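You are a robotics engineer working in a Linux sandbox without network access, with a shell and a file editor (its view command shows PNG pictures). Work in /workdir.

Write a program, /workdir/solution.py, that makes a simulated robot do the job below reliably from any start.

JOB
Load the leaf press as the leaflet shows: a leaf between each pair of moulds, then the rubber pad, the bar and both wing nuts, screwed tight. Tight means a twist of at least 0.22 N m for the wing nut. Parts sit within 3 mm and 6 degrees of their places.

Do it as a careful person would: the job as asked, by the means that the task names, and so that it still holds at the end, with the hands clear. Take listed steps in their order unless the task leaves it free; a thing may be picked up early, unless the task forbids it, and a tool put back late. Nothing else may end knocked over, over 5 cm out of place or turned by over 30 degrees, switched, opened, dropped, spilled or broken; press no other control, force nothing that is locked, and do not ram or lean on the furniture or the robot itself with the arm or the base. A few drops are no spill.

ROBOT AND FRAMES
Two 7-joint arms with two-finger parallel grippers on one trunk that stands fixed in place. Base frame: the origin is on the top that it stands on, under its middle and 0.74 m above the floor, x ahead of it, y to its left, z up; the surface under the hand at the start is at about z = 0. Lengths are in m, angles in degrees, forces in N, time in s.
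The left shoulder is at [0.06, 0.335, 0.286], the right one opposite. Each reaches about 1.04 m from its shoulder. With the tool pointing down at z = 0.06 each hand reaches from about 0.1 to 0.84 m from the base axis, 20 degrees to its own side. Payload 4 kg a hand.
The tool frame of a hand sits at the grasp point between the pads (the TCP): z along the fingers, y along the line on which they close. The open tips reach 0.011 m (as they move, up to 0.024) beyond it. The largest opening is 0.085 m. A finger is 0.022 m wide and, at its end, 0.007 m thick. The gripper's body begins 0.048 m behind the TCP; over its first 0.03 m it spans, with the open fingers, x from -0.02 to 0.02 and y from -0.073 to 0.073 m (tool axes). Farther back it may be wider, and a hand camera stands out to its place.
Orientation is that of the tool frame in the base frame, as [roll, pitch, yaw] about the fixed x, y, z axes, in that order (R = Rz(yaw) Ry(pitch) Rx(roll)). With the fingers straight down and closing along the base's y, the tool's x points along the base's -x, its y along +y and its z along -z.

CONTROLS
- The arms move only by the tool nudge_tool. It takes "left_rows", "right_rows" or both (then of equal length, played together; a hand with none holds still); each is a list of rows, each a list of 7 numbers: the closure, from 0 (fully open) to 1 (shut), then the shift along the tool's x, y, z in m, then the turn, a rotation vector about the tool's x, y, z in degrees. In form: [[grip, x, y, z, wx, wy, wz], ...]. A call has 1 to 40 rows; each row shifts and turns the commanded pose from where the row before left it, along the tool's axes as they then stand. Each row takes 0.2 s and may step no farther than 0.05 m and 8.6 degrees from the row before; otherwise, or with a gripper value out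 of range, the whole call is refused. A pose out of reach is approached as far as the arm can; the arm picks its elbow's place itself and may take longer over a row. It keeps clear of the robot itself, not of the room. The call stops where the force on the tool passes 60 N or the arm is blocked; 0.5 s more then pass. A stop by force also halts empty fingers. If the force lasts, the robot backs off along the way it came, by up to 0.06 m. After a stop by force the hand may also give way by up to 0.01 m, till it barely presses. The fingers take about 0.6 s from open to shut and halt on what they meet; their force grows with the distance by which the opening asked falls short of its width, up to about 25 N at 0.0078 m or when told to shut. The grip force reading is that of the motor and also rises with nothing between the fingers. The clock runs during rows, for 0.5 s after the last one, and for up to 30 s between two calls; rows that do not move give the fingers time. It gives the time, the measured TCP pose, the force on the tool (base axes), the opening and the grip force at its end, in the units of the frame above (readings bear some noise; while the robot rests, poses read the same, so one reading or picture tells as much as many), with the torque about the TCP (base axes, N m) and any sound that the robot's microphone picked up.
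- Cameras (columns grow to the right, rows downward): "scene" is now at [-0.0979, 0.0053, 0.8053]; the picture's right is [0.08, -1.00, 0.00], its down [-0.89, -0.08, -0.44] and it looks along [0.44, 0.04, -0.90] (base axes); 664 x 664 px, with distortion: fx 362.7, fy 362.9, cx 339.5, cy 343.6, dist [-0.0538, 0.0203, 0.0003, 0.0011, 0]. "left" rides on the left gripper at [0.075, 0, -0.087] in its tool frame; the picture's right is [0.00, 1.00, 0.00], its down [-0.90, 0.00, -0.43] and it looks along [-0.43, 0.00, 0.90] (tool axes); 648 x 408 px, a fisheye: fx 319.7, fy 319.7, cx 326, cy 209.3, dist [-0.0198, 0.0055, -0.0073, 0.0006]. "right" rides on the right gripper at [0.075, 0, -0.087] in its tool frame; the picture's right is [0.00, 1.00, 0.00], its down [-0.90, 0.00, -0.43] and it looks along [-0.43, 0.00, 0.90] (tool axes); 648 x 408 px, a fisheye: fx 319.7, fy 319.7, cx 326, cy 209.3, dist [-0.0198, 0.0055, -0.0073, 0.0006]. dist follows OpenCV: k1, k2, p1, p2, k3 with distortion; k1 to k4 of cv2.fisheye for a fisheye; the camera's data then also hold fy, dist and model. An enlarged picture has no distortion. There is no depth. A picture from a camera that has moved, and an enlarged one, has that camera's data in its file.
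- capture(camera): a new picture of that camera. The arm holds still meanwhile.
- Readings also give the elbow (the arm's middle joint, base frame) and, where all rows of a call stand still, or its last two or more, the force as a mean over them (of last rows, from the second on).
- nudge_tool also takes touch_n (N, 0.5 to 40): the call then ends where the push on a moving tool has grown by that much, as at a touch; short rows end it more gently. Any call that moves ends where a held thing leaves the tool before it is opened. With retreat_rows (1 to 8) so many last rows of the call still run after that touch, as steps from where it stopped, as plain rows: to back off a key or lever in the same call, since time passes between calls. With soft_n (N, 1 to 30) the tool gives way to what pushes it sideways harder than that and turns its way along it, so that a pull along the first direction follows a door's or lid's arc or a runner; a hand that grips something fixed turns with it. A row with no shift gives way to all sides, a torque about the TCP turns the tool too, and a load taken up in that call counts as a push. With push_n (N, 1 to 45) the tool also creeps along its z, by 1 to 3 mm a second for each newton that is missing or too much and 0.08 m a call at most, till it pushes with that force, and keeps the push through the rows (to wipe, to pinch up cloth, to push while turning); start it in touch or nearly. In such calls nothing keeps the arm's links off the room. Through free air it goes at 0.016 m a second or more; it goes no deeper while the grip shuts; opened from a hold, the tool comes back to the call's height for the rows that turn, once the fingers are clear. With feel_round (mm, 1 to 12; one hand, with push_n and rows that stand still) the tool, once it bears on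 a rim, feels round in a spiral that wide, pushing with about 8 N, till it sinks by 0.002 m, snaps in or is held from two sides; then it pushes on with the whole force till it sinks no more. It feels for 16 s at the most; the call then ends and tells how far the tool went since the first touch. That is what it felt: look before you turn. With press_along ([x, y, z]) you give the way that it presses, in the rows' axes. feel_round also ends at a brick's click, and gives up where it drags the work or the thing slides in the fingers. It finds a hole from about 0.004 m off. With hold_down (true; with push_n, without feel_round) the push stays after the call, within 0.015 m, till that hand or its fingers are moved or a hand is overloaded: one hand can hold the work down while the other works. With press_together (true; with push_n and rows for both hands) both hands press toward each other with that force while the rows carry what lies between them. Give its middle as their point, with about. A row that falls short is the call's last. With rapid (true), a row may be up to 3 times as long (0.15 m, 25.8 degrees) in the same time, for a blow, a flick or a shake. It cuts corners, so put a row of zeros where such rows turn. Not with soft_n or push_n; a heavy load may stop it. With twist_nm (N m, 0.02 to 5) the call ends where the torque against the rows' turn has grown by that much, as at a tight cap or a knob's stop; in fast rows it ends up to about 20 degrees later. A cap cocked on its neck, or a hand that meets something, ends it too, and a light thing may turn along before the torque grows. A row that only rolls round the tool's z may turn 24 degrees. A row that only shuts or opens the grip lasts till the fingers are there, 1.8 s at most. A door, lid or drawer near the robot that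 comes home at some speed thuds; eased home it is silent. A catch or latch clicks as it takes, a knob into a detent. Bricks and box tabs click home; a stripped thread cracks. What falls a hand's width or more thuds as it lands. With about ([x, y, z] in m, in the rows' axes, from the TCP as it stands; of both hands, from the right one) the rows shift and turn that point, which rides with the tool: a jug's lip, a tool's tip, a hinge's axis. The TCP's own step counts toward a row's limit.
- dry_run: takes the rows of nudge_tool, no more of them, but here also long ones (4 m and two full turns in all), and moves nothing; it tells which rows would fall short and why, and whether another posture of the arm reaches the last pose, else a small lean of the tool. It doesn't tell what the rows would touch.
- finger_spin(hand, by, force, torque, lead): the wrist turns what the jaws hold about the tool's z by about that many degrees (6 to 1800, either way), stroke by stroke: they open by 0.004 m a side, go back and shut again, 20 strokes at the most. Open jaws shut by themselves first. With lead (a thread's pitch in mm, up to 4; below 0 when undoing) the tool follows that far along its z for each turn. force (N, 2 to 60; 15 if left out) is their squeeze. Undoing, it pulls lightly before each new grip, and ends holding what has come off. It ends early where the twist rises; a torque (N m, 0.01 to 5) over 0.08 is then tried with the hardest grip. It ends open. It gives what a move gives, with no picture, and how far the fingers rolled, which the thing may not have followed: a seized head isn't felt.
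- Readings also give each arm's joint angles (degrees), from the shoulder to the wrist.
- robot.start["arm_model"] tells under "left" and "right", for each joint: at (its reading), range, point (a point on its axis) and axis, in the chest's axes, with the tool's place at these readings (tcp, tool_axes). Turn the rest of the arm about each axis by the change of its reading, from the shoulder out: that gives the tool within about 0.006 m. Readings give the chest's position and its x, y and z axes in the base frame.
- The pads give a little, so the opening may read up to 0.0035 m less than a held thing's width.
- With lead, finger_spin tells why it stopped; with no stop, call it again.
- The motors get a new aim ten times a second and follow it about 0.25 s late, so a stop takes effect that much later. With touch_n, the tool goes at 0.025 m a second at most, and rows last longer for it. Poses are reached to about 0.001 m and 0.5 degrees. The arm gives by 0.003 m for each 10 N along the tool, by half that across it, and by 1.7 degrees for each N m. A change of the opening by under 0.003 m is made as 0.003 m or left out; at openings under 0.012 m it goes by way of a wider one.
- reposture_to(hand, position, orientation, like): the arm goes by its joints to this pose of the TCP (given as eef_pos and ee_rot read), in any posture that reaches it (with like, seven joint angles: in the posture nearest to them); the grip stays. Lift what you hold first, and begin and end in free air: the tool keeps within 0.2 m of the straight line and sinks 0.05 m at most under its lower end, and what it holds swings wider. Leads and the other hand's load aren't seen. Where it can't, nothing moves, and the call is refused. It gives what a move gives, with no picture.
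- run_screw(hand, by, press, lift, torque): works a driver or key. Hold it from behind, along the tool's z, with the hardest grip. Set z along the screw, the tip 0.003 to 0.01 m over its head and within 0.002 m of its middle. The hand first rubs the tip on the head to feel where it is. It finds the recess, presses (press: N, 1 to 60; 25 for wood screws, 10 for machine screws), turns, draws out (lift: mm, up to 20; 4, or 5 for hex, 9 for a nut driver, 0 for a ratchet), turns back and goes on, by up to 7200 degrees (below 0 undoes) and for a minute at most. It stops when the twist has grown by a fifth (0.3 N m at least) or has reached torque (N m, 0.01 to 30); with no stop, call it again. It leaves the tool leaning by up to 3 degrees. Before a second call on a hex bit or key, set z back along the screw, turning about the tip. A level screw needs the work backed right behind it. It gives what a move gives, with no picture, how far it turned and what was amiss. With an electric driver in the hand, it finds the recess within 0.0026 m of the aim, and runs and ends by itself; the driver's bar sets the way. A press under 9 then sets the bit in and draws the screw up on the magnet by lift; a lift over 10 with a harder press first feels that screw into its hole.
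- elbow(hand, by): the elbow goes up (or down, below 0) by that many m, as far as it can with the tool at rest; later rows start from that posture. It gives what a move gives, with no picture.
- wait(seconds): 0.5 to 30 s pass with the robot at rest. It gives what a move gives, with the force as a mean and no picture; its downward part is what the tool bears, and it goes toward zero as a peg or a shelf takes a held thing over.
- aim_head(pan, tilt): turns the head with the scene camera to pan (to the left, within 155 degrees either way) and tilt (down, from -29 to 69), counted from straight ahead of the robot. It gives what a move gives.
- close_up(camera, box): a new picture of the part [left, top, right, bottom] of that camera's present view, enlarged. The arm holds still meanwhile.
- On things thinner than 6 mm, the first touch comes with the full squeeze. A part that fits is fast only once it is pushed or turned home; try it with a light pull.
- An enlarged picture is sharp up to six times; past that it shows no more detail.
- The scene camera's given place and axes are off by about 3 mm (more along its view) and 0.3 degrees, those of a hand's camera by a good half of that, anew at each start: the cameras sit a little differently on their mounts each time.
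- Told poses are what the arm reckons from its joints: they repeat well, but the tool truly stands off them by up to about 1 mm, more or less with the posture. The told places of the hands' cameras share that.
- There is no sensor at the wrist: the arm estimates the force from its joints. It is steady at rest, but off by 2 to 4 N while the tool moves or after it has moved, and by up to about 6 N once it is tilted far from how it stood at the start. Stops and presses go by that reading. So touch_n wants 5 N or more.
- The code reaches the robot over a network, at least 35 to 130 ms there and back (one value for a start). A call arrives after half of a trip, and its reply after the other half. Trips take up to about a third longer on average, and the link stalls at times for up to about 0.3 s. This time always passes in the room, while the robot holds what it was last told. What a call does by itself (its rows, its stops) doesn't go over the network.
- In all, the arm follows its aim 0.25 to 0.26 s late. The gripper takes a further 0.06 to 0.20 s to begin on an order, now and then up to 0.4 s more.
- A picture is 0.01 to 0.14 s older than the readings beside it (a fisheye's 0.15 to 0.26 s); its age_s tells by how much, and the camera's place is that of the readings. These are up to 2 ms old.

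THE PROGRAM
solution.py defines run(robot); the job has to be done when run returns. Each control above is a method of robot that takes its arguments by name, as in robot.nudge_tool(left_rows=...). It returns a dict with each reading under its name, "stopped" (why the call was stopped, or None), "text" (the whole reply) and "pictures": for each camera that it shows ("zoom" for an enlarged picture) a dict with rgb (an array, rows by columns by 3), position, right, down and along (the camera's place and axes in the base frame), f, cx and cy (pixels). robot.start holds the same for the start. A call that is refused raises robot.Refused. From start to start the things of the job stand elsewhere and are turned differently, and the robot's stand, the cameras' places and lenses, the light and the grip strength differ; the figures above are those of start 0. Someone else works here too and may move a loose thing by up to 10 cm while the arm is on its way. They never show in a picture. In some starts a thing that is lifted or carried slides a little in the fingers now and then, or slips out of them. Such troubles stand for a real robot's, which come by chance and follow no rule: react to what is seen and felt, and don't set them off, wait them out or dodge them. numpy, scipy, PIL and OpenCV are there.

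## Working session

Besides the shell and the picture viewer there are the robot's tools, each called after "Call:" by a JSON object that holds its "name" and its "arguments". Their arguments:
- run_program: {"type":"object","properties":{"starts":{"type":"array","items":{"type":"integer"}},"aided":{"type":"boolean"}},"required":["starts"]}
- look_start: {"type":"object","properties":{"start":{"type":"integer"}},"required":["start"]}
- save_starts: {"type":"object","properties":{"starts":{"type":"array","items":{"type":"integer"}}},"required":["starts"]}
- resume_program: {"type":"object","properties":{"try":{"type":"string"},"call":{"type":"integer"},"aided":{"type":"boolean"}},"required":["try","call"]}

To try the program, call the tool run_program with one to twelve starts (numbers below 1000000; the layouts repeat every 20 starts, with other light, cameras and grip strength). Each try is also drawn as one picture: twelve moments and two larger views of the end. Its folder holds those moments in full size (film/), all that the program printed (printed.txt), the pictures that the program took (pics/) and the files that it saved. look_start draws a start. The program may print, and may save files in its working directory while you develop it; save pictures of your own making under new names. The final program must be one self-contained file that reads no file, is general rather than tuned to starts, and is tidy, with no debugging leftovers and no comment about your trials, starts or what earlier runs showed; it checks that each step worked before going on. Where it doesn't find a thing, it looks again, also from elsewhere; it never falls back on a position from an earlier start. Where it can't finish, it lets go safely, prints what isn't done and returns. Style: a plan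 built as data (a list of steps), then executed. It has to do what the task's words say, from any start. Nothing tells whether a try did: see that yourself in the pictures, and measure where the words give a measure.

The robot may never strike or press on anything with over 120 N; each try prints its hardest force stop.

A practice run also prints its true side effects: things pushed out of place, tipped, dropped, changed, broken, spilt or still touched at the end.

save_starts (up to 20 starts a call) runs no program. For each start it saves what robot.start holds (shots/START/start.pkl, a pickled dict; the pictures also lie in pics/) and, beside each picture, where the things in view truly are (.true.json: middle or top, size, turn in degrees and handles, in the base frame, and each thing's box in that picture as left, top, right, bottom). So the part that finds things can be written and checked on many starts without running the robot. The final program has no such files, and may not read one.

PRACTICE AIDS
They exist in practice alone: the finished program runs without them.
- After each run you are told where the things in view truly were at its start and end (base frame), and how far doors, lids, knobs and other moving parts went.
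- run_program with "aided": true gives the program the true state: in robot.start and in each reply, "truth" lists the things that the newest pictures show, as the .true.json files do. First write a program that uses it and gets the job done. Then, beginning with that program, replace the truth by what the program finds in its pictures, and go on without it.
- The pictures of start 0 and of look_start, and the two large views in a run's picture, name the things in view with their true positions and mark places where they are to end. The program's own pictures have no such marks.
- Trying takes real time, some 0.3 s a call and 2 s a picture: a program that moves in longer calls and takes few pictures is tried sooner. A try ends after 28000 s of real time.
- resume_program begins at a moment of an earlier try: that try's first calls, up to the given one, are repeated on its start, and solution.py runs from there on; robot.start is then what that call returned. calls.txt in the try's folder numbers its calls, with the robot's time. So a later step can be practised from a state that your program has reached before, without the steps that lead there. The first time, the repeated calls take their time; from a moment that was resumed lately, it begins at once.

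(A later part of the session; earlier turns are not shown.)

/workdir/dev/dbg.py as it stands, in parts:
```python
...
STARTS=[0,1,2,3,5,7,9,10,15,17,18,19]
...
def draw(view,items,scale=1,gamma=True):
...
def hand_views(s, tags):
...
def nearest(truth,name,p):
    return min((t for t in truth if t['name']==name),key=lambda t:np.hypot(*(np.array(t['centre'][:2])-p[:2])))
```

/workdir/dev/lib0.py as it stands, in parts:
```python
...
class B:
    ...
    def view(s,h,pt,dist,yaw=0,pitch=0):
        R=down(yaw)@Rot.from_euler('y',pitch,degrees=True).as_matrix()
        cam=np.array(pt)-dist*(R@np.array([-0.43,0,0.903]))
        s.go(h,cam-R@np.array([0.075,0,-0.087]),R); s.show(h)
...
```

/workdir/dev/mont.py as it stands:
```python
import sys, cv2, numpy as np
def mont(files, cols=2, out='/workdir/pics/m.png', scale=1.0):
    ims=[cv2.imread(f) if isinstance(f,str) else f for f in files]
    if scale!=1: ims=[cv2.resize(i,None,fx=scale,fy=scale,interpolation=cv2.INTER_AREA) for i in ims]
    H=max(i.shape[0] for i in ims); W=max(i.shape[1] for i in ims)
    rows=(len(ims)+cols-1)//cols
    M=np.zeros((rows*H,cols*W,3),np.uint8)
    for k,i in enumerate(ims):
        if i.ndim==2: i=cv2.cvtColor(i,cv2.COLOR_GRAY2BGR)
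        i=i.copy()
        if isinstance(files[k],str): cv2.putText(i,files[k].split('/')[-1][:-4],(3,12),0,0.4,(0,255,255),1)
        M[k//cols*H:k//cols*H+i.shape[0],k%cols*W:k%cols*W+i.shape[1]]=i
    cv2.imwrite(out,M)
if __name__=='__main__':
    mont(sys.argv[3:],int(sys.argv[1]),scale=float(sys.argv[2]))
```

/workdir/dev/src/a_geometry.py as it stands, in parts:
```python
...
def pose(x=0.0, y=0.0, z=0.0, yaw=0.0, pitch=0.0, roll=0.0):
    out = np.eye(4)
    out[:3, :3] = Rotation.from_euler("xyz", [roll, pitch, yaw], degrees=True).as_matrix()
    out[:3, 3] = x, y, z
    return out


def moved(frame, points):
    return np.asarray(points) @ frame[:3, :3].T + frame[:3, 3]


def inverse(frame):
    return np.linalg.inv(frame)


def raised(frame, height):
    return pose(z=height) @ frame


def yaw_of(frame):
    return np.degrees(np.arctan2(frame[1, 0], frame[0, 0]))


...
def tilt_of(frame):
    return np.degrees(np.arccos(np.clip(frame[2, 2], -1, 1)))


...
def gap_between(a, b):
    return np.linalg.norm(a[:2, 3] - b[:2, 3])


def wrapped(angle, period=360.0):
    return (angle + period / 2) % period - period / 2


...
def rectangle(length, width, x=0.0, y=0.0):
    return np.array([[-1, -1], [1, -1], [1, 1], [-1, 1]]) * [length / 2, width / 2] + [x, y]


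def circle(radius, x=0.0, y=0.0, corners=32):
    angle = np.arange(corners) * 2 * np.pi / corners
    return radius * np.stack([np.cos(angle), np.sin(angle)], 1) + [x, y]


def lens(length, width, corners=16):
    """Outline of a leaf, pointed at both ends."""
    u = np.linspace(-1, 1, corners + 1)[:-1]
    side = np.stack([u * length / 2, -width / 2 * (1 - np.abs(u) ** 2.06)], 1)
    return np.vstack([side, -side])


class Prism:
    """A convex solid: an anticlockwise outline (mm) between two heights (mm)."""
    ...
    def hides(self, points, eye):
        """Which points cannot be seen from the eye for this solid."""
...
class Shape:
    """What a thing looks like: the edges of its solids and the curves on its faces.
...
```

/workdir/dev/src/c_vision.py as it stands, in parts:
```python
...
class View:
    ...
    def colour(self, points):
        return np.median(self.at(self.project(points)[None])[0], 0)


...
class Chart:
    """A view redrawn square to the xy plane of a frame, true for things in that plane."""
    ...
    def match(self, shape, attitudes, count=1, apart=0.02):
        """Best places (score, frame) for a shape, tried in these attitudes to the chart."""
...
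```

View /workdir/pics/m.png

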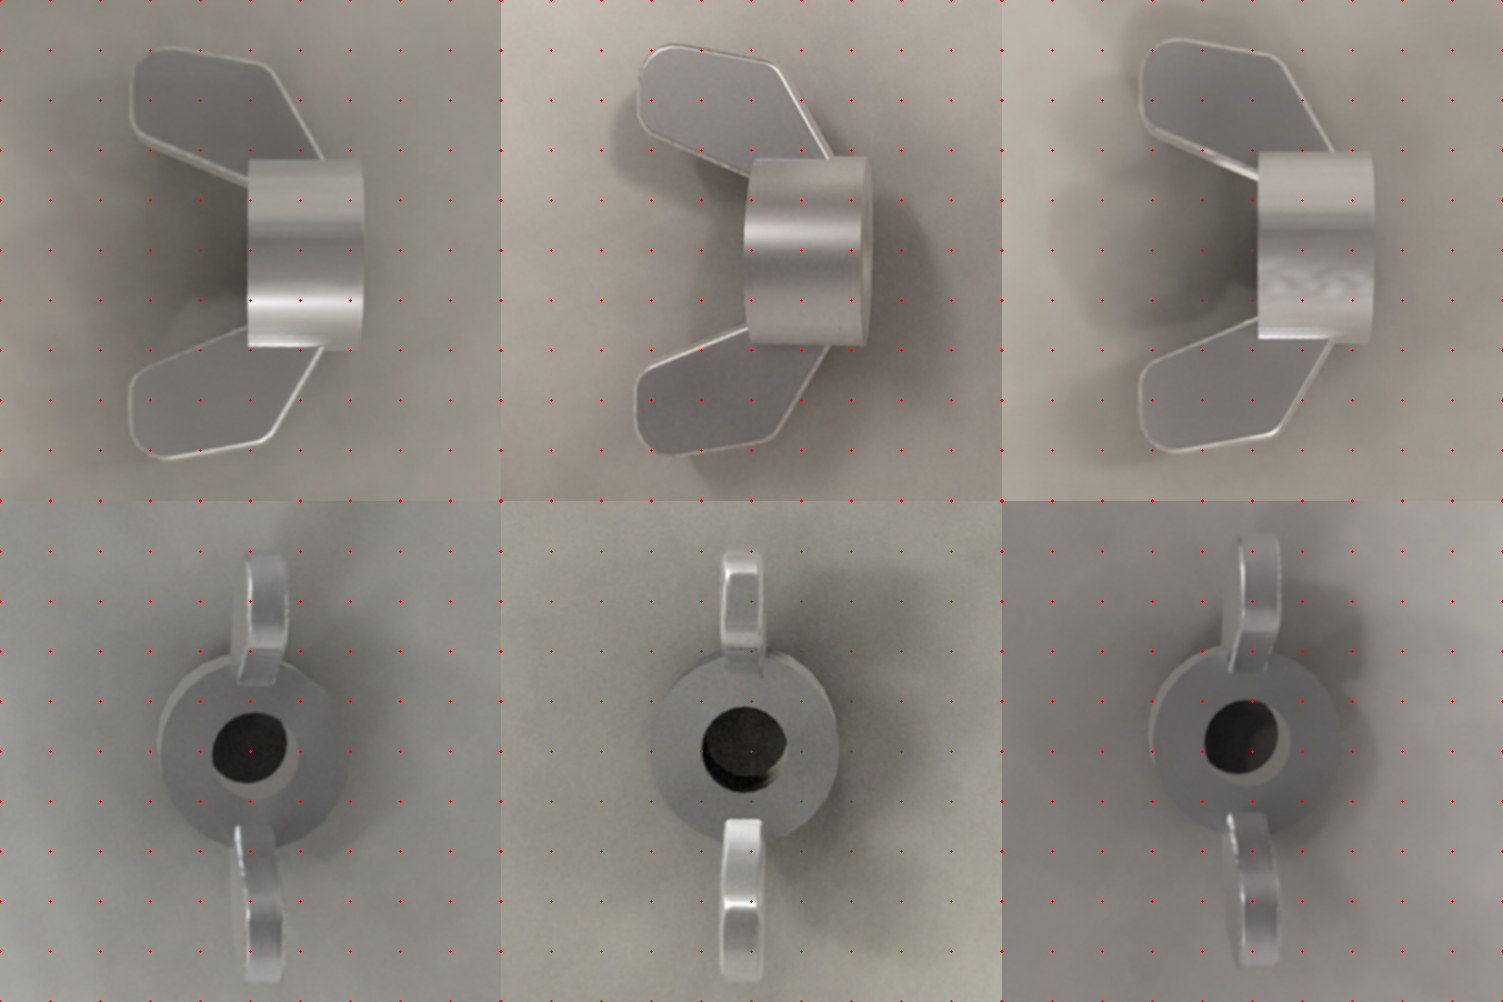

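```bash
cd /workdir; cat > dev/src/b_parts.py <<'EOF'
# ---------------------------------------------------------------- the things on the bench
# A part's origin is the middle of its underside, with x along its length.
# The press's x points away from the robot and its y along the row of seats.

SEAT_Y = (99 * MM, -99 * MM, 33 * MM, -33 * MM)
STUD_Y = (148 * MM, -148 * MM)
PLATE_TOP, STUD_TOP = 18 * MM, 87 * MM
TABLE = (-0.33, 0.40, -0.62, 0.62)


def block(length, width, high, low=0.0, x=0.0, y=0.0):
    return Prism(rectangle(length, width, x, y), low, high)


def post(radius, high, low=0.0, x=0.0, y=0.0, corners=24):
    return Prism(circle(radius, x, y, corners), low, high)


def holes(radius, spread, height, weight):
    return [(circle(radius, end * spread), height, weight) for end in (1, -1)]


@dataclass(eq=False)
class Kind:
    """A sort of part. `face` serves to find it and `shape` to measure it from close by.

    `tint` bounds its brightness, red over green and green over blue, each as the
    logarithm of the ratio to the table's.
    """
    name: str
    count: int
    size: tuple
    face: Shape
    shape: Shape
    tint: tuple
    solids: list = None
    rest: float = 0.0

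    def __post_init__(self):
        self.solids = self.solids or [block(*self.size)]
        self.length, self.width, self.height = np.array(self.size) * MM


def strip(name, length, height, tint):
    marks = holes(5, 148, height, 3)
    return Kind(name, 1, (length, 40, height),
                Shape(marks=[(rectangle(length, 40), height, 1)] + holes(5, 148, height, 1), spacing=3),
                Shape([block(length, 40, height)], marks, floor=height - 1), tint)


def wing(side):
    outline = np.array([[6.5, 1.9], [18.5, 9.1], [19.2, 10.8], [20.6, 19.6], [20.1, 21.6],
                        [17.8, 23], [13.2, 23], [11.7, 21.9], [6.5, 9.8]])
    return Prism(outline, -2, 2, pose(yaw=90 - 90 * side, roll=90))


LOWER_MARKS = [(rectangle(52.5, 30.6), 14, 0.5), (lens(49.7, 27), 12.5, 2)]
LOWER_PINS = [post(2.5, 22, 14, x=end * 33.5) for end in (1, -1)]
LOWER = Kind("lower mould", 4, (80, 44, 14),
             Shape(marks=[(rectangle(80, 44), 14, 1), (lens(49.7, 27), 13, 2)], spacing=2),
             Shape([block(80, 43.9, 14)], LOWER_MARKS, spacing=1, floor=12),
             ((-1.3, 0.4), (-0.15, 0.12), (-0.25, 0.12)), [block(80, 44, 14), *LOWER_PINS])
UPPER = Kind("upper mould", 4, (80, 44, 12),
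             Shape(marks=[(rectangle(80, 44), 12, 1), *holes(3.3, 33.5, 12, 1)], spacing=2),
             Shape([block(80, 43.6, 12)], holes(3.3, 33.5, 12, 4), spacing=1, floor=11),
             ((-1.4, 0.6), (-0.1, 0.6), (0.25, 2.0)))
LEAF = Kind("leaf", 4, (50, 27, 1), Shape(marks=[(lens(50, 27), 1, 1)], spacing=2),
            Shape([Prism(lens(50, 27), 0, 1)], spacing=1),
            ((-2.2, -0.2), (-1.2, -0.2), (0.3, 2.0)), [Prism(lens(50, 27, 6), 0, 1)], rest=18 * MM)
PAD = strip("rubber pad", 326, 9, ((-1.6, 0.0), (0.55, 2.0), (-0.3, 0.6)))
BAR = strip("bar", 330, 16, ((-2.2, -0.35), (-0.9, -0.12), (-0.25, 0.3)))
RACK = Kind("rack", 1, (220, 60, 6), Shape(marks=[(rectangle(220, 60), 6, 1)], spacing=3), None,
            ((-1.4, 0.1), (0.1, 0.6), (0.15, 1.0)),
            [block(220, 60, 6)] + [block(12, 36, 18, x=x) for x in (-84, -28, 28, 84)])
NUT_SOLIDS = [post(9.45, 11, corners=32), wing(1), wing(-1)]
NUT = Kind("wing nut", 2, (41, 19, 23), None,
           Shape(NUT_SOLIDS, [(circle(4.3), 11, 2)], spacing=1), None, NUT_SOLIDS)
NUT_ON_SIDE = pose(y=11.5 * MM, z=9.45 * MM, roll=90)

RIBS = [rib for y in np.array(SEAT_Y) / MM for side in (1, -1)
        for rib in (block(58, 3, 22, 18, y=y + side * 24), block(3.5, 31, 22, 18, x=side * 42.5, y=y))]
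STUDS = [post(4, STUD_TOP / MM, 18, y=y / MM) for y in STUD_Y]
PLATE = block(100, 330, 18)
PRESS_SOLIDS = [PLATE, block(22, 372, 10), *RIBS, *STUDS]
PRESS_FACE = Shape(marks=[(rectangle(100, 330), 18, 1)], spacing=3)
PRESS_SHAPE = Shape([PLATE, *RIBS, *STUDS], floor=17)

LEAFLET_LEAN = pose(pitch=-60)
LEAFLET_FACE = Shape(marks=[(rectangle(297, 420, 148.5), 0, 0.5)] + [
    (rectangle(88, 134.5, x, y), 0, 1) for x in (52, 140, 228) for y in (-134.5, 0, 134.5)], spacing=4)
LEAFLET_SOLID = Prism(np.array([[0, 0], [155, 0], [155, 257], [148, 257]]), -210, 210, pose(roll=90))
ROOM_SOLIDS = [block(3000, 3000, 0, -100), block(100, 3000, 2000, x=TABLE[1] / MM + 50),
               block(3000, 100, 2000, y=TABLE[3] / MM + 50), block(140, 200, 80, x=325, y=470)]
ROBOT_SOLIDS = [post(55, 900, corners=12)] + [post(52, 340, x=60, y=y, corners=12) for y in (330, -330)]


@dataclass(eq=False)
class Part:
    kind: Kind
    frame: np.ndarray

    @property
    def solids(self):
        return [(self.frame, solid) for solid in self.kind.solids]


# ---------------------------------------------------------------- the hand

MOUNT = pose(0.075, 0, -0.087, pitch=-25.47) @ pose(yaw=90)
DOWN = pose(pitch=180)
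WIDEST = 0.0853


def finger_pads():
    """The open finger pads in the tool's axes; they calibrate the hand's camera."""
    angle = np.radians(np.linspace(0, 90, 6))
    arc = np.c_[6.1 + 4.87 * np.cos(angle), 6.6 + 4.87 * np.sin(angle)]
    outline = np.vstack([[[-10.97, -26], [10.97, -26]], arc, arc[::-1] * [-1, 1]])
    layers = [(42.6, 44.16), (44.16, 49.23), (-44.16, -42.6), (-49.23, -44.16)]
    return Shape([Prism(outline, *layer, pose(roll=90)) for layer in layers], spacing=1, floor=-22)


PADS = finger_pads()


def tip_reach(opening):
    """How far the finger tips reach beyond the TCP; they swing on links as they shut."""
    return np.sqrt(0.0575 ** 2 - (0.037 - (WIDEST - opening) / 2) ** 2) - 0.0328


def hand_solids(opening):
    """What of the hand stands in its own camera's way."""
    inner, tip = opening / 2 / MM - 0.7, tip_reach(opening) / MM + 1
    solids = [block(44, 150, -47, -80)]
    for side in (1, -1):
        solids += [block(24, 15, tip, tip - 40, y=side * (inner + 7.5)),
                   block(34, 40, tip - 36, -60, y=side * (inner + 17))]
    return solids


def hand_points(opening):
    """The hand as balls (x, y, z, radius) in the tool's axes."""
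    inner, tip = opening / 2 / MM, tip_reach(opening) / MM
    profile = [(inner, tip, 11), (inner + 7, tip, 11), (inner, tip - 10, 11), (inner + 7, tip - 10, 11),
               (inner + 13, tip - 6, 8), (inner + 13, tip - 16, 8), (inner + 13, tip - 27, 8),
               (inner + 14, tip - 36, 13.5), (inner + 22, tip - 41, 13.5), (inner + 30, tip - 44, 13.5)]
    profile += list(np.linspace((inner + 32, tip - 50, 13.5), (62 + inner / 6, -76, 13.5), 6))
    balls = [(x * half, side * y, z, 0) for y, z, half in profile
             for side in (1, -1) for x in np.linspace(-1, 1, 5)]
    balls += [(0, y, -67, 20) for y in (-20, 0, 20)] + [(0, 0, z, 46) for z in range(-110, -320, -40)]
    balls += [(78, 0, -100, 24), (55, 0, -108, 20)] + [(56, y, -165, 28) for y in (-28, 0, 28)]
    return np.array(balls) * MM


EOF
cat > dev/src/d_find.py <<'EOF'
# ---------------------------------------------------------------- finding things

def tint_of(view, points, table):
    red, green, blue = np.log((view.colour(points) + 4) / (table + 4))
    return green, red - green, green - blue


def has_tint(kind, frame, view, table):
    spots = rectangle(kind.length * 0.55, kind.width * (0.3 if kind is LEAF else 0.75))
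    spots = np.vstack([spots, spots * [0.4, 1]])
    tint = tint_of(view, moved(frame, np.c_[spots, np.full(8, kind.height)]), table)
    return all(low <= value <= high for value, (low, high) in zip(tint, kind.tint))


def table_colour(chart):
    colours = chart.rgb[chart.seen]
    order = np.argsort(colours.sum(1))
    return np.median(colours[order[len(order) // 2:len(order) * 9 // 10]], 0)


def find_parts(kind, view, zone, half, rest=None, least=0.5):
    """Frames of the parts of a kind that a view shows lying in a zone, best first."""
    rest = kind.rest if rest is None else rest
    step = 2 * MM if kind.length < 0.1 else 3 * MM
    chart = Chart(view, raised(zone, rest + kind.height), half, step)
    if not chart.seen.any():
        return []
    table = table_colour(chart)
    yaws = np.arange(0, 180, min(10.0, np.degrees(4 * step / kind.length)))
    attitudes = [pose(z=-kind.height, yaw=yaw) for yaw in yaws]
    found = []
    for score, frame in chart.match(kind.face, attitudes, 3 * kind.count + 9, kind.width / 2):
        if score > least and has_tint(kind, frame, view, table) and not any(
                gap_between(frame, other) < kind.width * 0.9 + kind.length * (kind.count == 1)
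                for other in found):
            found.append(fit(kind.face, frame, [view], FLAT, reach=1.5 * step)[0])
    return found[:kind.count]


def find_press(view):
    chart = Chart(view, pose(0.35, 0, PLATE_TOP), (0.3, 0.45), 3 * MM)
    attitudes = [pose(z=-PLATE_TOP, yaw=yaw) for yaw in np.arange(-30, 30, 1.5)]
    inside = np.c_[np.vstack([rectangle(0.07, 0.26), rectangle(0.02, 0.2)]), np.full(8, PLATE_TOP)]
    for score, frame in chart.match(PRESS_FACE, attitudes, 5):
        if score > 0.5 and tint_of(view, moved(frame, inside), table_colour(chart))[0] < -0.35:
            return fit(PRESS_FACE, frame, [view], FLAT, reach=4 * MM)[0]
    return None


def find_leaflet(view, press):
    """The frame of the middle of the leaflet's foot, or None."""
    best = []
    for depth in (0.12, 0.16, 0.2, 0.24):
        chart = Chart(view, press @ pose(x=depth) @ LEAFLET_LEAN, (0.42, 0.48), 4 * MM)
        best += chart.match(LEAFLET_FACE, [pose(yaw=yaw) for yaw in (-6, -3, 0, 3, 6)])
    score, frame = max(best, key=lambda hit: hit[0])
    if score < 0.25:
        return None
    sight = frame[:3, 3] - view.eye
    foot = pose(*(view.eye - sight * view.eye[2] / sight[2]), yaw=yaw_of(press))
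    for reach in (12 * MM, 6 * MM):
        foot = fit(LEAFLET_FACE, foot @ LEAFLET_LEAN, [view], FLAT, reach)[0] @ inverse(LEAFLET_LEAN)
    return foot


def specks(view, zone, half, known, count=6):
    """Places of small, lone things on the table that no known solid accounts for."""
    chart = Chart(view, raised(zone, 0.01), half, 1.5 * MM)
    points = chart.points[::2, ::2]
    covered = np.zeros(points.shape[:2], bool)
    for frame, solid in known:
        back = inverse(frame)
        on_table = view.eye + (points - view.eye) * view.eye[2] / (view.eye[2] - 0.01)
        covered |= solid.hides(moved(back, on_table.reshape(-1, 3)), moved(back, view.eye)).reshape(covered.shape)
    covered = cv2.dilate(covered.astype(np.uint8), np.ones((7, 7))) > 0
    energy = cv2.blur(np.linalg.norm(chart.edges, axis=2) ** 2, (2, 2))[::2, ::2] * ~covered
    radius = np.hypot(*np.mgrid[-14:15, -14:15]) * 3
    core, ring = radius < 16, (radius > 28) & (radius < 40)
    score = cv2.filter2D(energy, -1, core / core.sum() - 2 * ring / ring.sum())
    places = []
    while len(places) < count and score.max() > 0.05:
        cell = np.unravel_index(score.argmax(), score.shape)
        places.append(points[cell])
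        cv2.circle(score, (int(cell[1]), int(cell[0])), 10, 0.0, -1)
    return places


def find_nut(view, place, rest=0.0):
    """The frame of a wing nut near a place, standing or on its side, and the fit's worth."""
    chart = Chart(view, pose(place[0], place[1], rest + 0.011), 0.045, 0.6 * MM)
    upright = [pose(z=-0.011, yaw=yaw) for yaw in range(0, 180, 8)]
    lying = [pose(z=-0.011, yaw=yaw) @ NUT_ON_SIDE @ pose(yaw=rock)
             for yaw in range(0, 360, 9) for rock in (0, 18, -18)]
    fits = []
    for attitudes in (upright, lying):
        frame = chart.match(NUT.shape, attitudes)[0][1]
        fits.append(fit(NUT.shape, frame, [view], FLAT, reach=1.5 * MM))
    return max(fits, key=lambda hit: hit[1])


EOF
cat > /tmp/a.py <<'EOF'
exec(open('/workdir/dev/dbg.py').read())
NAME={LOWER:'lower mould',UPPER:'upper mould',LEAF:'leaf blank',PAD:'rubber pad',BAR:'press bar'}
ims=[]; tints={}
for s in STARTS:
    vs,tr=hand_views(s,['scene','scene_l','scene_r','nut']); t0=time.time()
    full,L,R=[v for v,_,_ in vs[:3]]
    press=find_press(full); lf=find_leaflet(full,press); out=[]; items=[(LEAFLET_FACE,lf@LEAFLET_LEAN)] if lf is not None else []
    known=[(press,x) for x in PRESS_SOLIDS[:2]+STUDS]+[(lf,LEAFLET_SOLID)]
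    for kind,v,zone,half in ((LOWER,L,press@pose(y=0.3),0.3),(LEAF,L,press@pose(y=0.3),0.3),(UPPER,R,press@pose(y=-0.3),0.3),(PAD,full,press,(0.33,0.45)),(BAR,full,press,(0.33,0.45)),(RACK,full,press@pose(y=0.2),0.35)):
        fs=find_parts(kind,v,zone,half); e=[]
        for F in fs:
            items.append((kind.face,F)); known+=Part(kind,F).solids
            if kind in NAME:
                t=nearest(tr,NAME[kind],F[:3,3]); e.append('%.0f/%.0f'%(np.hypot(*(F[:2,3]-t['centre'][:2]))*1000,abs(wrapped(yaw_of(F)-t['yaw']-(90 if kind.count>1 else 0),180))))
        out.append(kind.name[:3]+str(len(fs))+':'+','.join(e))
    sp=specks(R,press@pose(y=-0.3),0.32,known)
    out.append('specks '+','.join('%.0f'%(np.hypot(*(p[:2]-nearest(tr,'wing nut',p)['centre'][:2]))*1000) for p in sp))
    t1=time.time()
    for (v,T,l),t in zip(vs[3:],[t for t in tr if t['name']=='wing nut']):
        F,sup=find_nut(v,np.array(t['centre'])+0.005); out.append('N%d/%d %.2f'%(tilt_of(F),t['tilt'],sup))
    print(s,' '.join(out),'%.1fs %.1fs'%(t1-t0,time.time()-t1))
    ims.append(draw(full,items)[130:480,130:550])
mont(ims,4)
EOF
python3 /tmp/a.py
```

```text
0 low4:4/1,5/1,6/1,6/1 lea4:7/3,6/1,7/2,8/2 upp4:3/0,4/0,5/0,4/1 rub1:4/1 bar1:5/0 rac1: specks 12,11,232,378,91,195 N0/0 0.78 N89/90 0.94 4.4s 1.5s
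1 low2:4/0,3/0 lea3:3/2,6/7,6/8 upp4:3/0,3/0,3/0,4/0 rub1:4/0 bar1:5/0 rac0: specks 7,360,11,189,338,354 N0/0 0.83 N0/0 0.86 4.7s 1.3s
2 low3:3/0,4/0,5/0 lea4:6/0,6/2,5/1,5/2 upp4:4/1,6/0,4/0,6/0 rub1:3/1 bar1:8/1 rac1: specks 15,18,366,272,258,100 N0/0 0.83 N89/90 0.69 4.6s 1.4s
3 low4:1/0,2/0,2/1,2/1 lea4:3/5,3/7,2/3,4/9 upp4:4/0,3/1,4/0,3/0 rub1:1/0 bar1:6/1 rac1: specks 4,7,322,180,346,365 N0/0 0.81 N89/90 0.91 5.0s 1.6sTraceback (most recent call last):
    m, n = a.shape[-2:]
    ^^^^
ValueError: not enough values to unpack (expected 2, got 0)

During handling of the above exception, another exception occurred:

Traceback (most recent call last):
  File "/tmp/a.py", line 16, in <module>
    sp=specks(R,press@pose(y=-0.3),0.32,known)
  File "/workdir/dev/src/d_find.py", line 72, in specks
    back = inverse(frame)
  File "/workdir/dev/src/a_geometry.py", line 35, in inverse
    return np.linalg.inv(frame)
           ~~~~~~~~~~~~~^^^^^^^
numpy.linalg.LinAlgError: 0-dimensional array given. Array must be at least two-dimensional
```

View /workdir/pics/m.png

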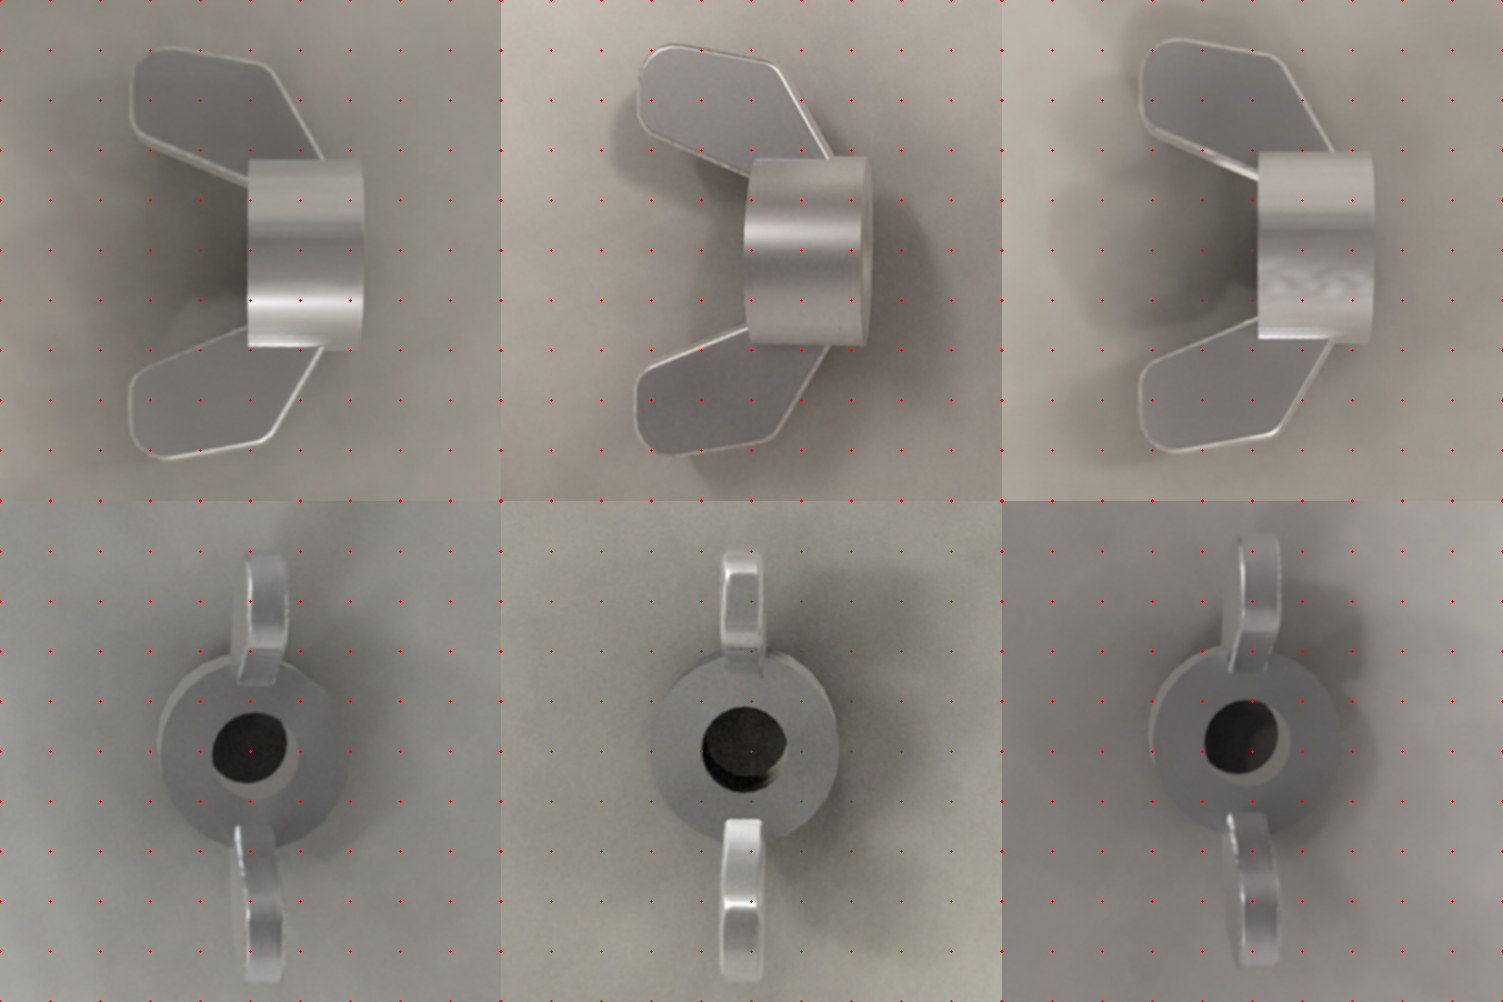

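```bash
cd /workdir && wc -l dev/src/*.py && cat dev/src/a_geometry.py dev/src/b_parts.py
```

```text
  160 dev/src/a_geometry.py
  154 dev/src/b_parts.py
  177 dev/src/c_vision.py
  100 dev/src/d_find.py
  591 total
"""Load the leaf press: lower moulds, leaves, upper moulds, pad, bar and wing nuts.

Parts are found by fitting their edges to pictures. Grips are chosen against a model of
the bench and of the arms, and each step is checked by eye or by touch.
Lengths are in metres unless multiplied by MM; angles are in degrees.
"""
import itertools
from dataclasses import dataclass

import cv2
import numpy as np
from scipy.spatial.transform import Rotation

MM = 0.001


class Trouble(Exception):
    """A step did not go as it should."""


# ---------------------------------------------------------------- geometry

def pose(x=0.0, y=0.0, z=0.0, yaw=0.0, pitch=0.0, roll=0.0):
    out = np.eye(4)
    out[:3, :3] = Rotation.from_euler("xyz", [roll, pitch, yaw], degrees=True).as_matrix()
    out[:3, 3] = x, y, z
    return out


def moved(frame, points):
    return np.asarray(points) @ frame[:3, :3].T + frame[:3, 3]


def inverse(frame):
    return np.linalg.inv(frame)


def raised(frame, height):
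    return pose(z=height) @ frame


def yaw_of(frame):
    return np.degrees(np.arctan2(frame[1, 0], frame[0, 0]))


def levelled(frame):
    return pose(*frame[:3, 3], yaw=yaw_of(frame))


def tilt_of(frame):
    return np.degrees(np.arccos(np.clip(frame[2, 2], -1, 1)))


def turn_between(a, b):
    """Rotation vector from frame a to frame b, in the axes of a."""
    return Rotation.from_matrix(a[:3, :3].T @ b[:3, :3]).as_rotvec(degrees=True)


def gap_between(a, b):
    return np.linalg.norm(a[:2, 3] - b[:2, 3])


def wrapped(angle, period=360.0):
    return (angle + period / 2) % period - period / 2


def unit(vectors):
    return vectors / np.maximum(np.linalg.norm(vectors, axis=-1, keepdims=True), 1e-12)


def rectangle(length, width, x=0.0, y=0.0):
    return np.array([[-1, -1], [1, -1], [1, 1], [-1, 1]]) * [length / 2, width / 2] + [x, y]


def circle(radius, x=0.0, y=0.0, corners=32):
    angle = np.arange(corners) * 2 * np.pi / corners
    return radius * np.stack([np.cos(angle), np.sin(angle)], 1) + [x, y]


def lens(length, width, corners=16):
    """Outline of a leaf, pointed at both ends."""
    u = np.linspace(-1, 1, corners + 1)[:-1]
    side = np.stack([u * length / 2, -width / 2 * (1 - np.abs(u) ** 2.06)], 1)
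    return np.vstack([side, -side])


class Prism:
    """A convex solid: an anticlockwise outline (mm) between two heights (mm)."""

    def __init__(self, outline, low, high, frame=None):
        frame = np.eye(4) if frame is None else frame
        count = len(outline)
        foot = moved(frame, np.c_[outline, np.full(count, low)] * MM)
        top = moved(frame, np.c_[outline, np.full(count, high)] * MM)
        up = np.tile(frame[:3, 2], (count, 1))
        sides = unit(np.cross(np.roll(top, -1, 0) - top, up))
        self.normals = np.vstack([sides, up[:1], -up[:1]])
        self.offsets = np.sum(self.normals * np.vstack([top, top[:1], foot[:1]]), 1)
        self.starts = np.vstack([top, foot, foot])
        self.ends = np.vstack([np.roll(top, -1, 0), np.roll(foot, -1, 0), top])
        self.faces = np.stack([np.vstack([sides] * 3),
                               np.vstack([up, -up, np.roll(sides, 1, 0)])], 1)

    def hides(self, points, eye):
        """Which points cannot be seen from the eye for this solid."""
        outside = points @ self.normals.T - self.offsets + 0.1 * MM
        rate = (eye - points) @ self.normals.T
        crossing = -outside / np.where(np.abs(rate) < 1e-12, 1e-12, rate)
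        enters = np.where(rate < 0, crossing, 0.0).max(1)
        leaves = np.where(rate >= 0, crossing, 1.0).min(1)
        return enters < leaves

    def distance(self, points):
        return (points @ self.normals.T - self.offsets).max(-1)


class Shape:
    """What a thing looks like: the edges of its solids and the curves on its faces.

    A mark is (outline in mm, height in mm, weight). Edges lower than `floor` (mm) are
    left out, because shadows blur them.
    """

    def __init__(self, solids=(), marks=(), spacing=1.5, floor=-np.inf, edge_weight=1.0):
        self.solids = list(solids)
        lines = [(a, b, faces, edge_weight) for solid in self.solids
                 for a, b, faces in zip(solid.starts, solid.ends, solid.faces)]
        for outline, height, weight in marks:
            ring = np.c_[outline, np.full(len(outline), height)] * MM
            lines += [(a, b, np.array([[0, 0, 1.0], [0, 0, -1.0]]), weight)
                      for a, b in zip(ring, np.roll(ring, -1, 0))]
        points, tangents, faces, weights = [], [], [], []
        for a, b, face_pair, weight in lines:
            length = np.linalg.norm(b - a) / (spacing * MM)
            count = max(1, round(length))
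            for share in (np.arange(count) + 0.5) / count:
                points.append(a + share * (b - a))
                tangents.append(unit(b - a))
                faces.append(face_pair)
                weights.append(weight * length / count)
        keep = (np.array(points)[:, 2] > floor * MM) & (np.array(weights) > 0)
        self.points, self.tangents, self.faces, self.weights = (
            np.array(v)[keep] for v in (points, tangents, faces, weights))
        bend = np.sum(self.faces[:, 0] * self.faces[:, 1], 1)
        self.crease, self.drawn = bend < 0.5, bend < -0.99

    def outline(self, frame, eye, hidden_by=()):
        """Visible edge points, tangents and weights, in the thing's own axes."""
        own_eye = moved(inverse(frame), eye)
        facing = np.einsum("nkj,nj->nk", self.faces, own_eye - self.points) > 0
        seen = np.where(self.crease, facing.any(1), facing[:, 0] != facing[:, 1])
        seen = np.where(self.drawn, facing[:, 0], seen)
        for solid in self.solids:
            seen &= self.drawn | ~solid.hides(self.points, own_eye)
        for place, solid in hidden_by:
            back = inverse(place)
            seen &= ~solid.hides(moved(back @ frame, self.points), moved(back, eye))
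        return self.points[seen], self.tangents[seen], self.weights[seen]


# ---------------------------------------------------------------- the things on the bench
# A part's origin is the middle of its underside, with x along its length.
# The press's x points away from the robot and its y along the row of seats.

SEAT_Y = (99 * MM, -99 * MM, 33 * MM, -33 * MM)
STUD_Y = (148 * MM, -148 * MM)
PLATE_TOP, STUD_TOP = 18 * MM, 87 * MM
TABLE = (-0.33, 0.40, -0.62, 0.62)


def block(length, width, high, low=0.0, x=0.0, y=0.0):
    return Prism(rectangle(length, width, x, y), low, high)


def post(radius, high, low=0.0, x=0.0, y=0.0, corners=24):
    return Prism(circle(radius, x, y, corners), low, high)


def holes(radius, spread, height, weight):
    return [(circle(radius, end * spread), height, weight) for end in (1, -1)]


@dataclass(eq=False)
class Kind:
    """A sort of part. `face` serves to find it and `shape` to measure it from close by.

    `tint` bounds its brightness, red over green and green over blue, each as the
    logarithm of the ratio to the table's.
    """
    name: str
    count: int
    size: tuple
    face: Shape
    shape: Shape
    tint: tuple
    solids: list = None
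    rest: float = 0.0

    def __post_init__(self):
        self.solids = self.solids or [block(*self.size)]
        self.length, self.width, self.height = np.array(self.size) * MM


def strip(name, length, height, tint):
    marks = holes(5, 148, height, 3)
    return Kind(name, 1, (length, 40, height),
                Shape(marks=[(rectangle(length, 40), height, 1)] + holes(5, 148, height, 1), spacing=3),
                Shape([block(length, 40, height)], marks, floor=height - 1), tint)


def wing(side):
    outline = np.array([[6.5, 1.9], [18.5, 9.1], [19.2, 10.8], [20.6, 19.6], [20.1, 21.6],
                        [17.8, 23], [13.2, 23], [11.7, 21.9], [6.5, 9.8]])
    return Prism(outline, -2, 2, pose(yaw=90 - 90 * side, roll=90))


LOWER_MARKS = [(rectangle(52.5, 30.6), 14, 0.5), (lens(49.7, 27), 12.5, 2)]
LOWER_PINS = [post(2.5, 22, 14, x=end * 33.5) for end in (1, -1)]
LOWER = Kind("lower mould", 4, (80, 44, 14),
             Shape(marks=[(rectangle(80, 44), 14, 1), (lens(49.7, 27), 13, 2)], spacing=2),
             Shape([block(80, 43.9, 14)], LOWER_MARKS, spacing=1, floor=12),
             ((-1.3, 0.4), (-0.15, 0.12), (-0.25, 0.12)), [block(80, 44, 14), *LOWER_PINS])
UPPER = Kind("upper mould", 4, (80, 44, 12),
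             Shape(marks=[(rectangle(80, 44), 12, 1), *holes(3.3, 33.5, 12, 1)], spacing=2),
             Shape([block(80, 43.6, 12)], holes(3.3, 33.5, 12, 4), spacing=1, floor=11),
             ((-1.4, 0.6), (-0.1, 0.6), (0.25, 2.0)))
LEAF = Kind("leaf", 4, (50, 27, 1), Shape(marks=[(lens(50, 27), 1, 1)], spacing=2),
            Shape([Prism(lens(50, 27), 0, 1)], spacing=1),
            ((-2.2, -0.2), (-1.2, -0.2), (0.3, 2.0)), [Prism(lens(50, 27, 6), 0, 1)], rest=18 * MM)
PAD = strip("rubber pad", 326, 9, ((-1.6, 0.0), (0.55, 2.0), (-0.3, 0.6)))
BAR = strip("bar", 330, 16, ((-2.2, -0.35), (-0.9, -0.12), (-0.25, 0.3)))
RACK = Kind("rack", 1, (220, 60, 6), Shape(marks=[(rectangle(220, 60), 6, 1)], spacing=3), None,
            ((-1.4, 0.1), (0.1, 0.6), (0.15, 1.0)),
            [block(220, 60, 6)] + [block(12, 36, 18, x=x) for x in (-84, -28, 28, 84)])
NUT_SOLIDS = [post(9.45, 11, corners=32), wing(1), wing(-1)]
NUT = Kind("wing nut", 2, (41, 19, 23), None,
           Shape(NUT_SOLIDS, [(circle(4.3), 11, 2)], spacing=1), None, NUT_SOLIDS)
NUT_ON_SIDE = pose(y=11.5 * MM, z=9.45 * MM, roll=90)

RIBS = [rib for y in np.array(SEAT_Y) / MM for side in (1, -1)
        for rib in (block(58, 3, 22, 18, y=y + side * 24), block(3.5, 31, 22, 18, x=side * 42.5, y=y))]
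STUDS = [post(4, STUD_TOP / MM, 18, y=y / MM) for y in STUD_Y]
PLATE = block(100, 330, 18)
PRESS_SOLIDS = [PLATE, block(22, 372, 10), *RIBS, *STUDS]
PRESS_FACE = Shape(marks=[(rectangle(100, 330), 18, 1)], spacing=3)
PRESS_SHAPE = Shape([PLATE, *RIBS, *STUDS], floor=17)

LEAFLET_LEAN = pose(pitch=-60)
LEAFLET_FACE = Shape(marks=[(rectangle(297, 420, 148.5), 0, 0.5)] + [
    (rectangle(88, 134.5, x, y), 0, 1) for x in (52, 140, 228) for y in (-134.5, 0, 134.5)], spacing=4)
LEAFLET_SOLID = Prism(np.array([[0, 0], [155, 0], [155, 257], [148, 257]]), -210, 210, pose(roll=90))
ROOM_SOLIDS = [block(3000, 3000, 0, -100), block(100, 3000, 2000, x=TABLE[1] / MM + 50),
               block(3000, 100, 2000, y=TABLE[3] / MM + 50), block(140, 200, 80, x=325, y=470)]
ROBOT_SOLIDS = [post(55, 900, corners=12)] + [post(52, 340, x=60, y=y, corners=12) for y in (330, -330)]


@dataclass(eq=False)
class Part:
    kind: Kind
    frame: np.ndarray

    @property
    def solids(self):
        return [(self.frame, solid) for solid in self.kind.solids]


# ---------------------------------------------------------------- the hand

MOUNT = pose(0.075, 0, -0.087, pitch=-25.47) @ pose(yaw=90)
DOWN = pose(pitch=180)
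WIDEST = 0.0853


def finger_pads():
    """The open finger pads in the tool's axes; they calibrate the hand's camera."""
    angle = np.radians(np.linspace(0, 90, 6))
    arc = np.c_[6.1 + 4.87 * np.cos(angle), 6.6 + 4.87 * np.sin(angle)]
    outline = np.vstack([[[-10.97, -26], [10.97, -26]], arc, arc[::-1] * [-1, 1]])
    layers = [(42.6, 44.16), (44.16, 49.23), (-44.16, -42.6), (-49.23, -44.16)]
    return Shape([Prism(outline, *layer, pose(roll=90)) for layer in layers], spacing=1, floor=-22)


PADS = finger_pads()


def tip_reach(opening):
    """How far the finger tips reach beyond the TCP; they swing on links as they shut."""
    return np.sqrt(0.0575 ** 2 - (0.037 - (WIDEST - opening) / 2) ** 2) - 0.0328


def hand_solids(opening):
    """What of the hand stands in its own camera's way."""
    inner, tip = opening / 2 / MM - 0.7, tip_reach(opening) / MM + 1
    solids = [block(44, 150, -47, -80)]
    for side in (1, -1):
        solids += [block(24, 15, tip, tip - 40, y=side * (inner + 7.5)),
                   block(34, 40, tip - 36, -60, y=side * (inner + 17))]
    return solids


def hand_points(opening):
    """The hand as balls (x, y, z, radius) in the tool's axes."""
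    inner, tip = opening / 2 / MM, tip_reach(opening) / MM
    profile = [(inner, tip, 11), (inner + 7, tip, 11), (inner, tip - 10, 11), (inner + 7, tip - 10, 11),
               (inner + 13, tip - 6, 8), (inner + 13, tip - 16, 8), (inner + 13, tip - 27, 8),
               (inner + 14, tip - 36, 13.5), (inner + 22, tip - 41, 13.5), (inner + 30, tip - 44, 13.5)]
    profile += list(np.linspace((inner + 32, tip - 50, 13.5), (62 + inner / 6, -76, 13.5), 6))
    balls = [(x * half, side * y, z, 0) for y, z, half in profile
             for side in (1, -1) for x in np.linspace(-1, 1, 5)]
    balls += [(0, y, -67, 20) for y in (-20, 0, 20)] + [(0, 0, z, 46) for z in range(-110, -320, -40)]
    balls += [(78, 0, -100, 24), (55, 0, -108, 20)] + [(56, y, -165, 28) for y in (-28, 0, 28)]
    return np.array(balls) * MM
```

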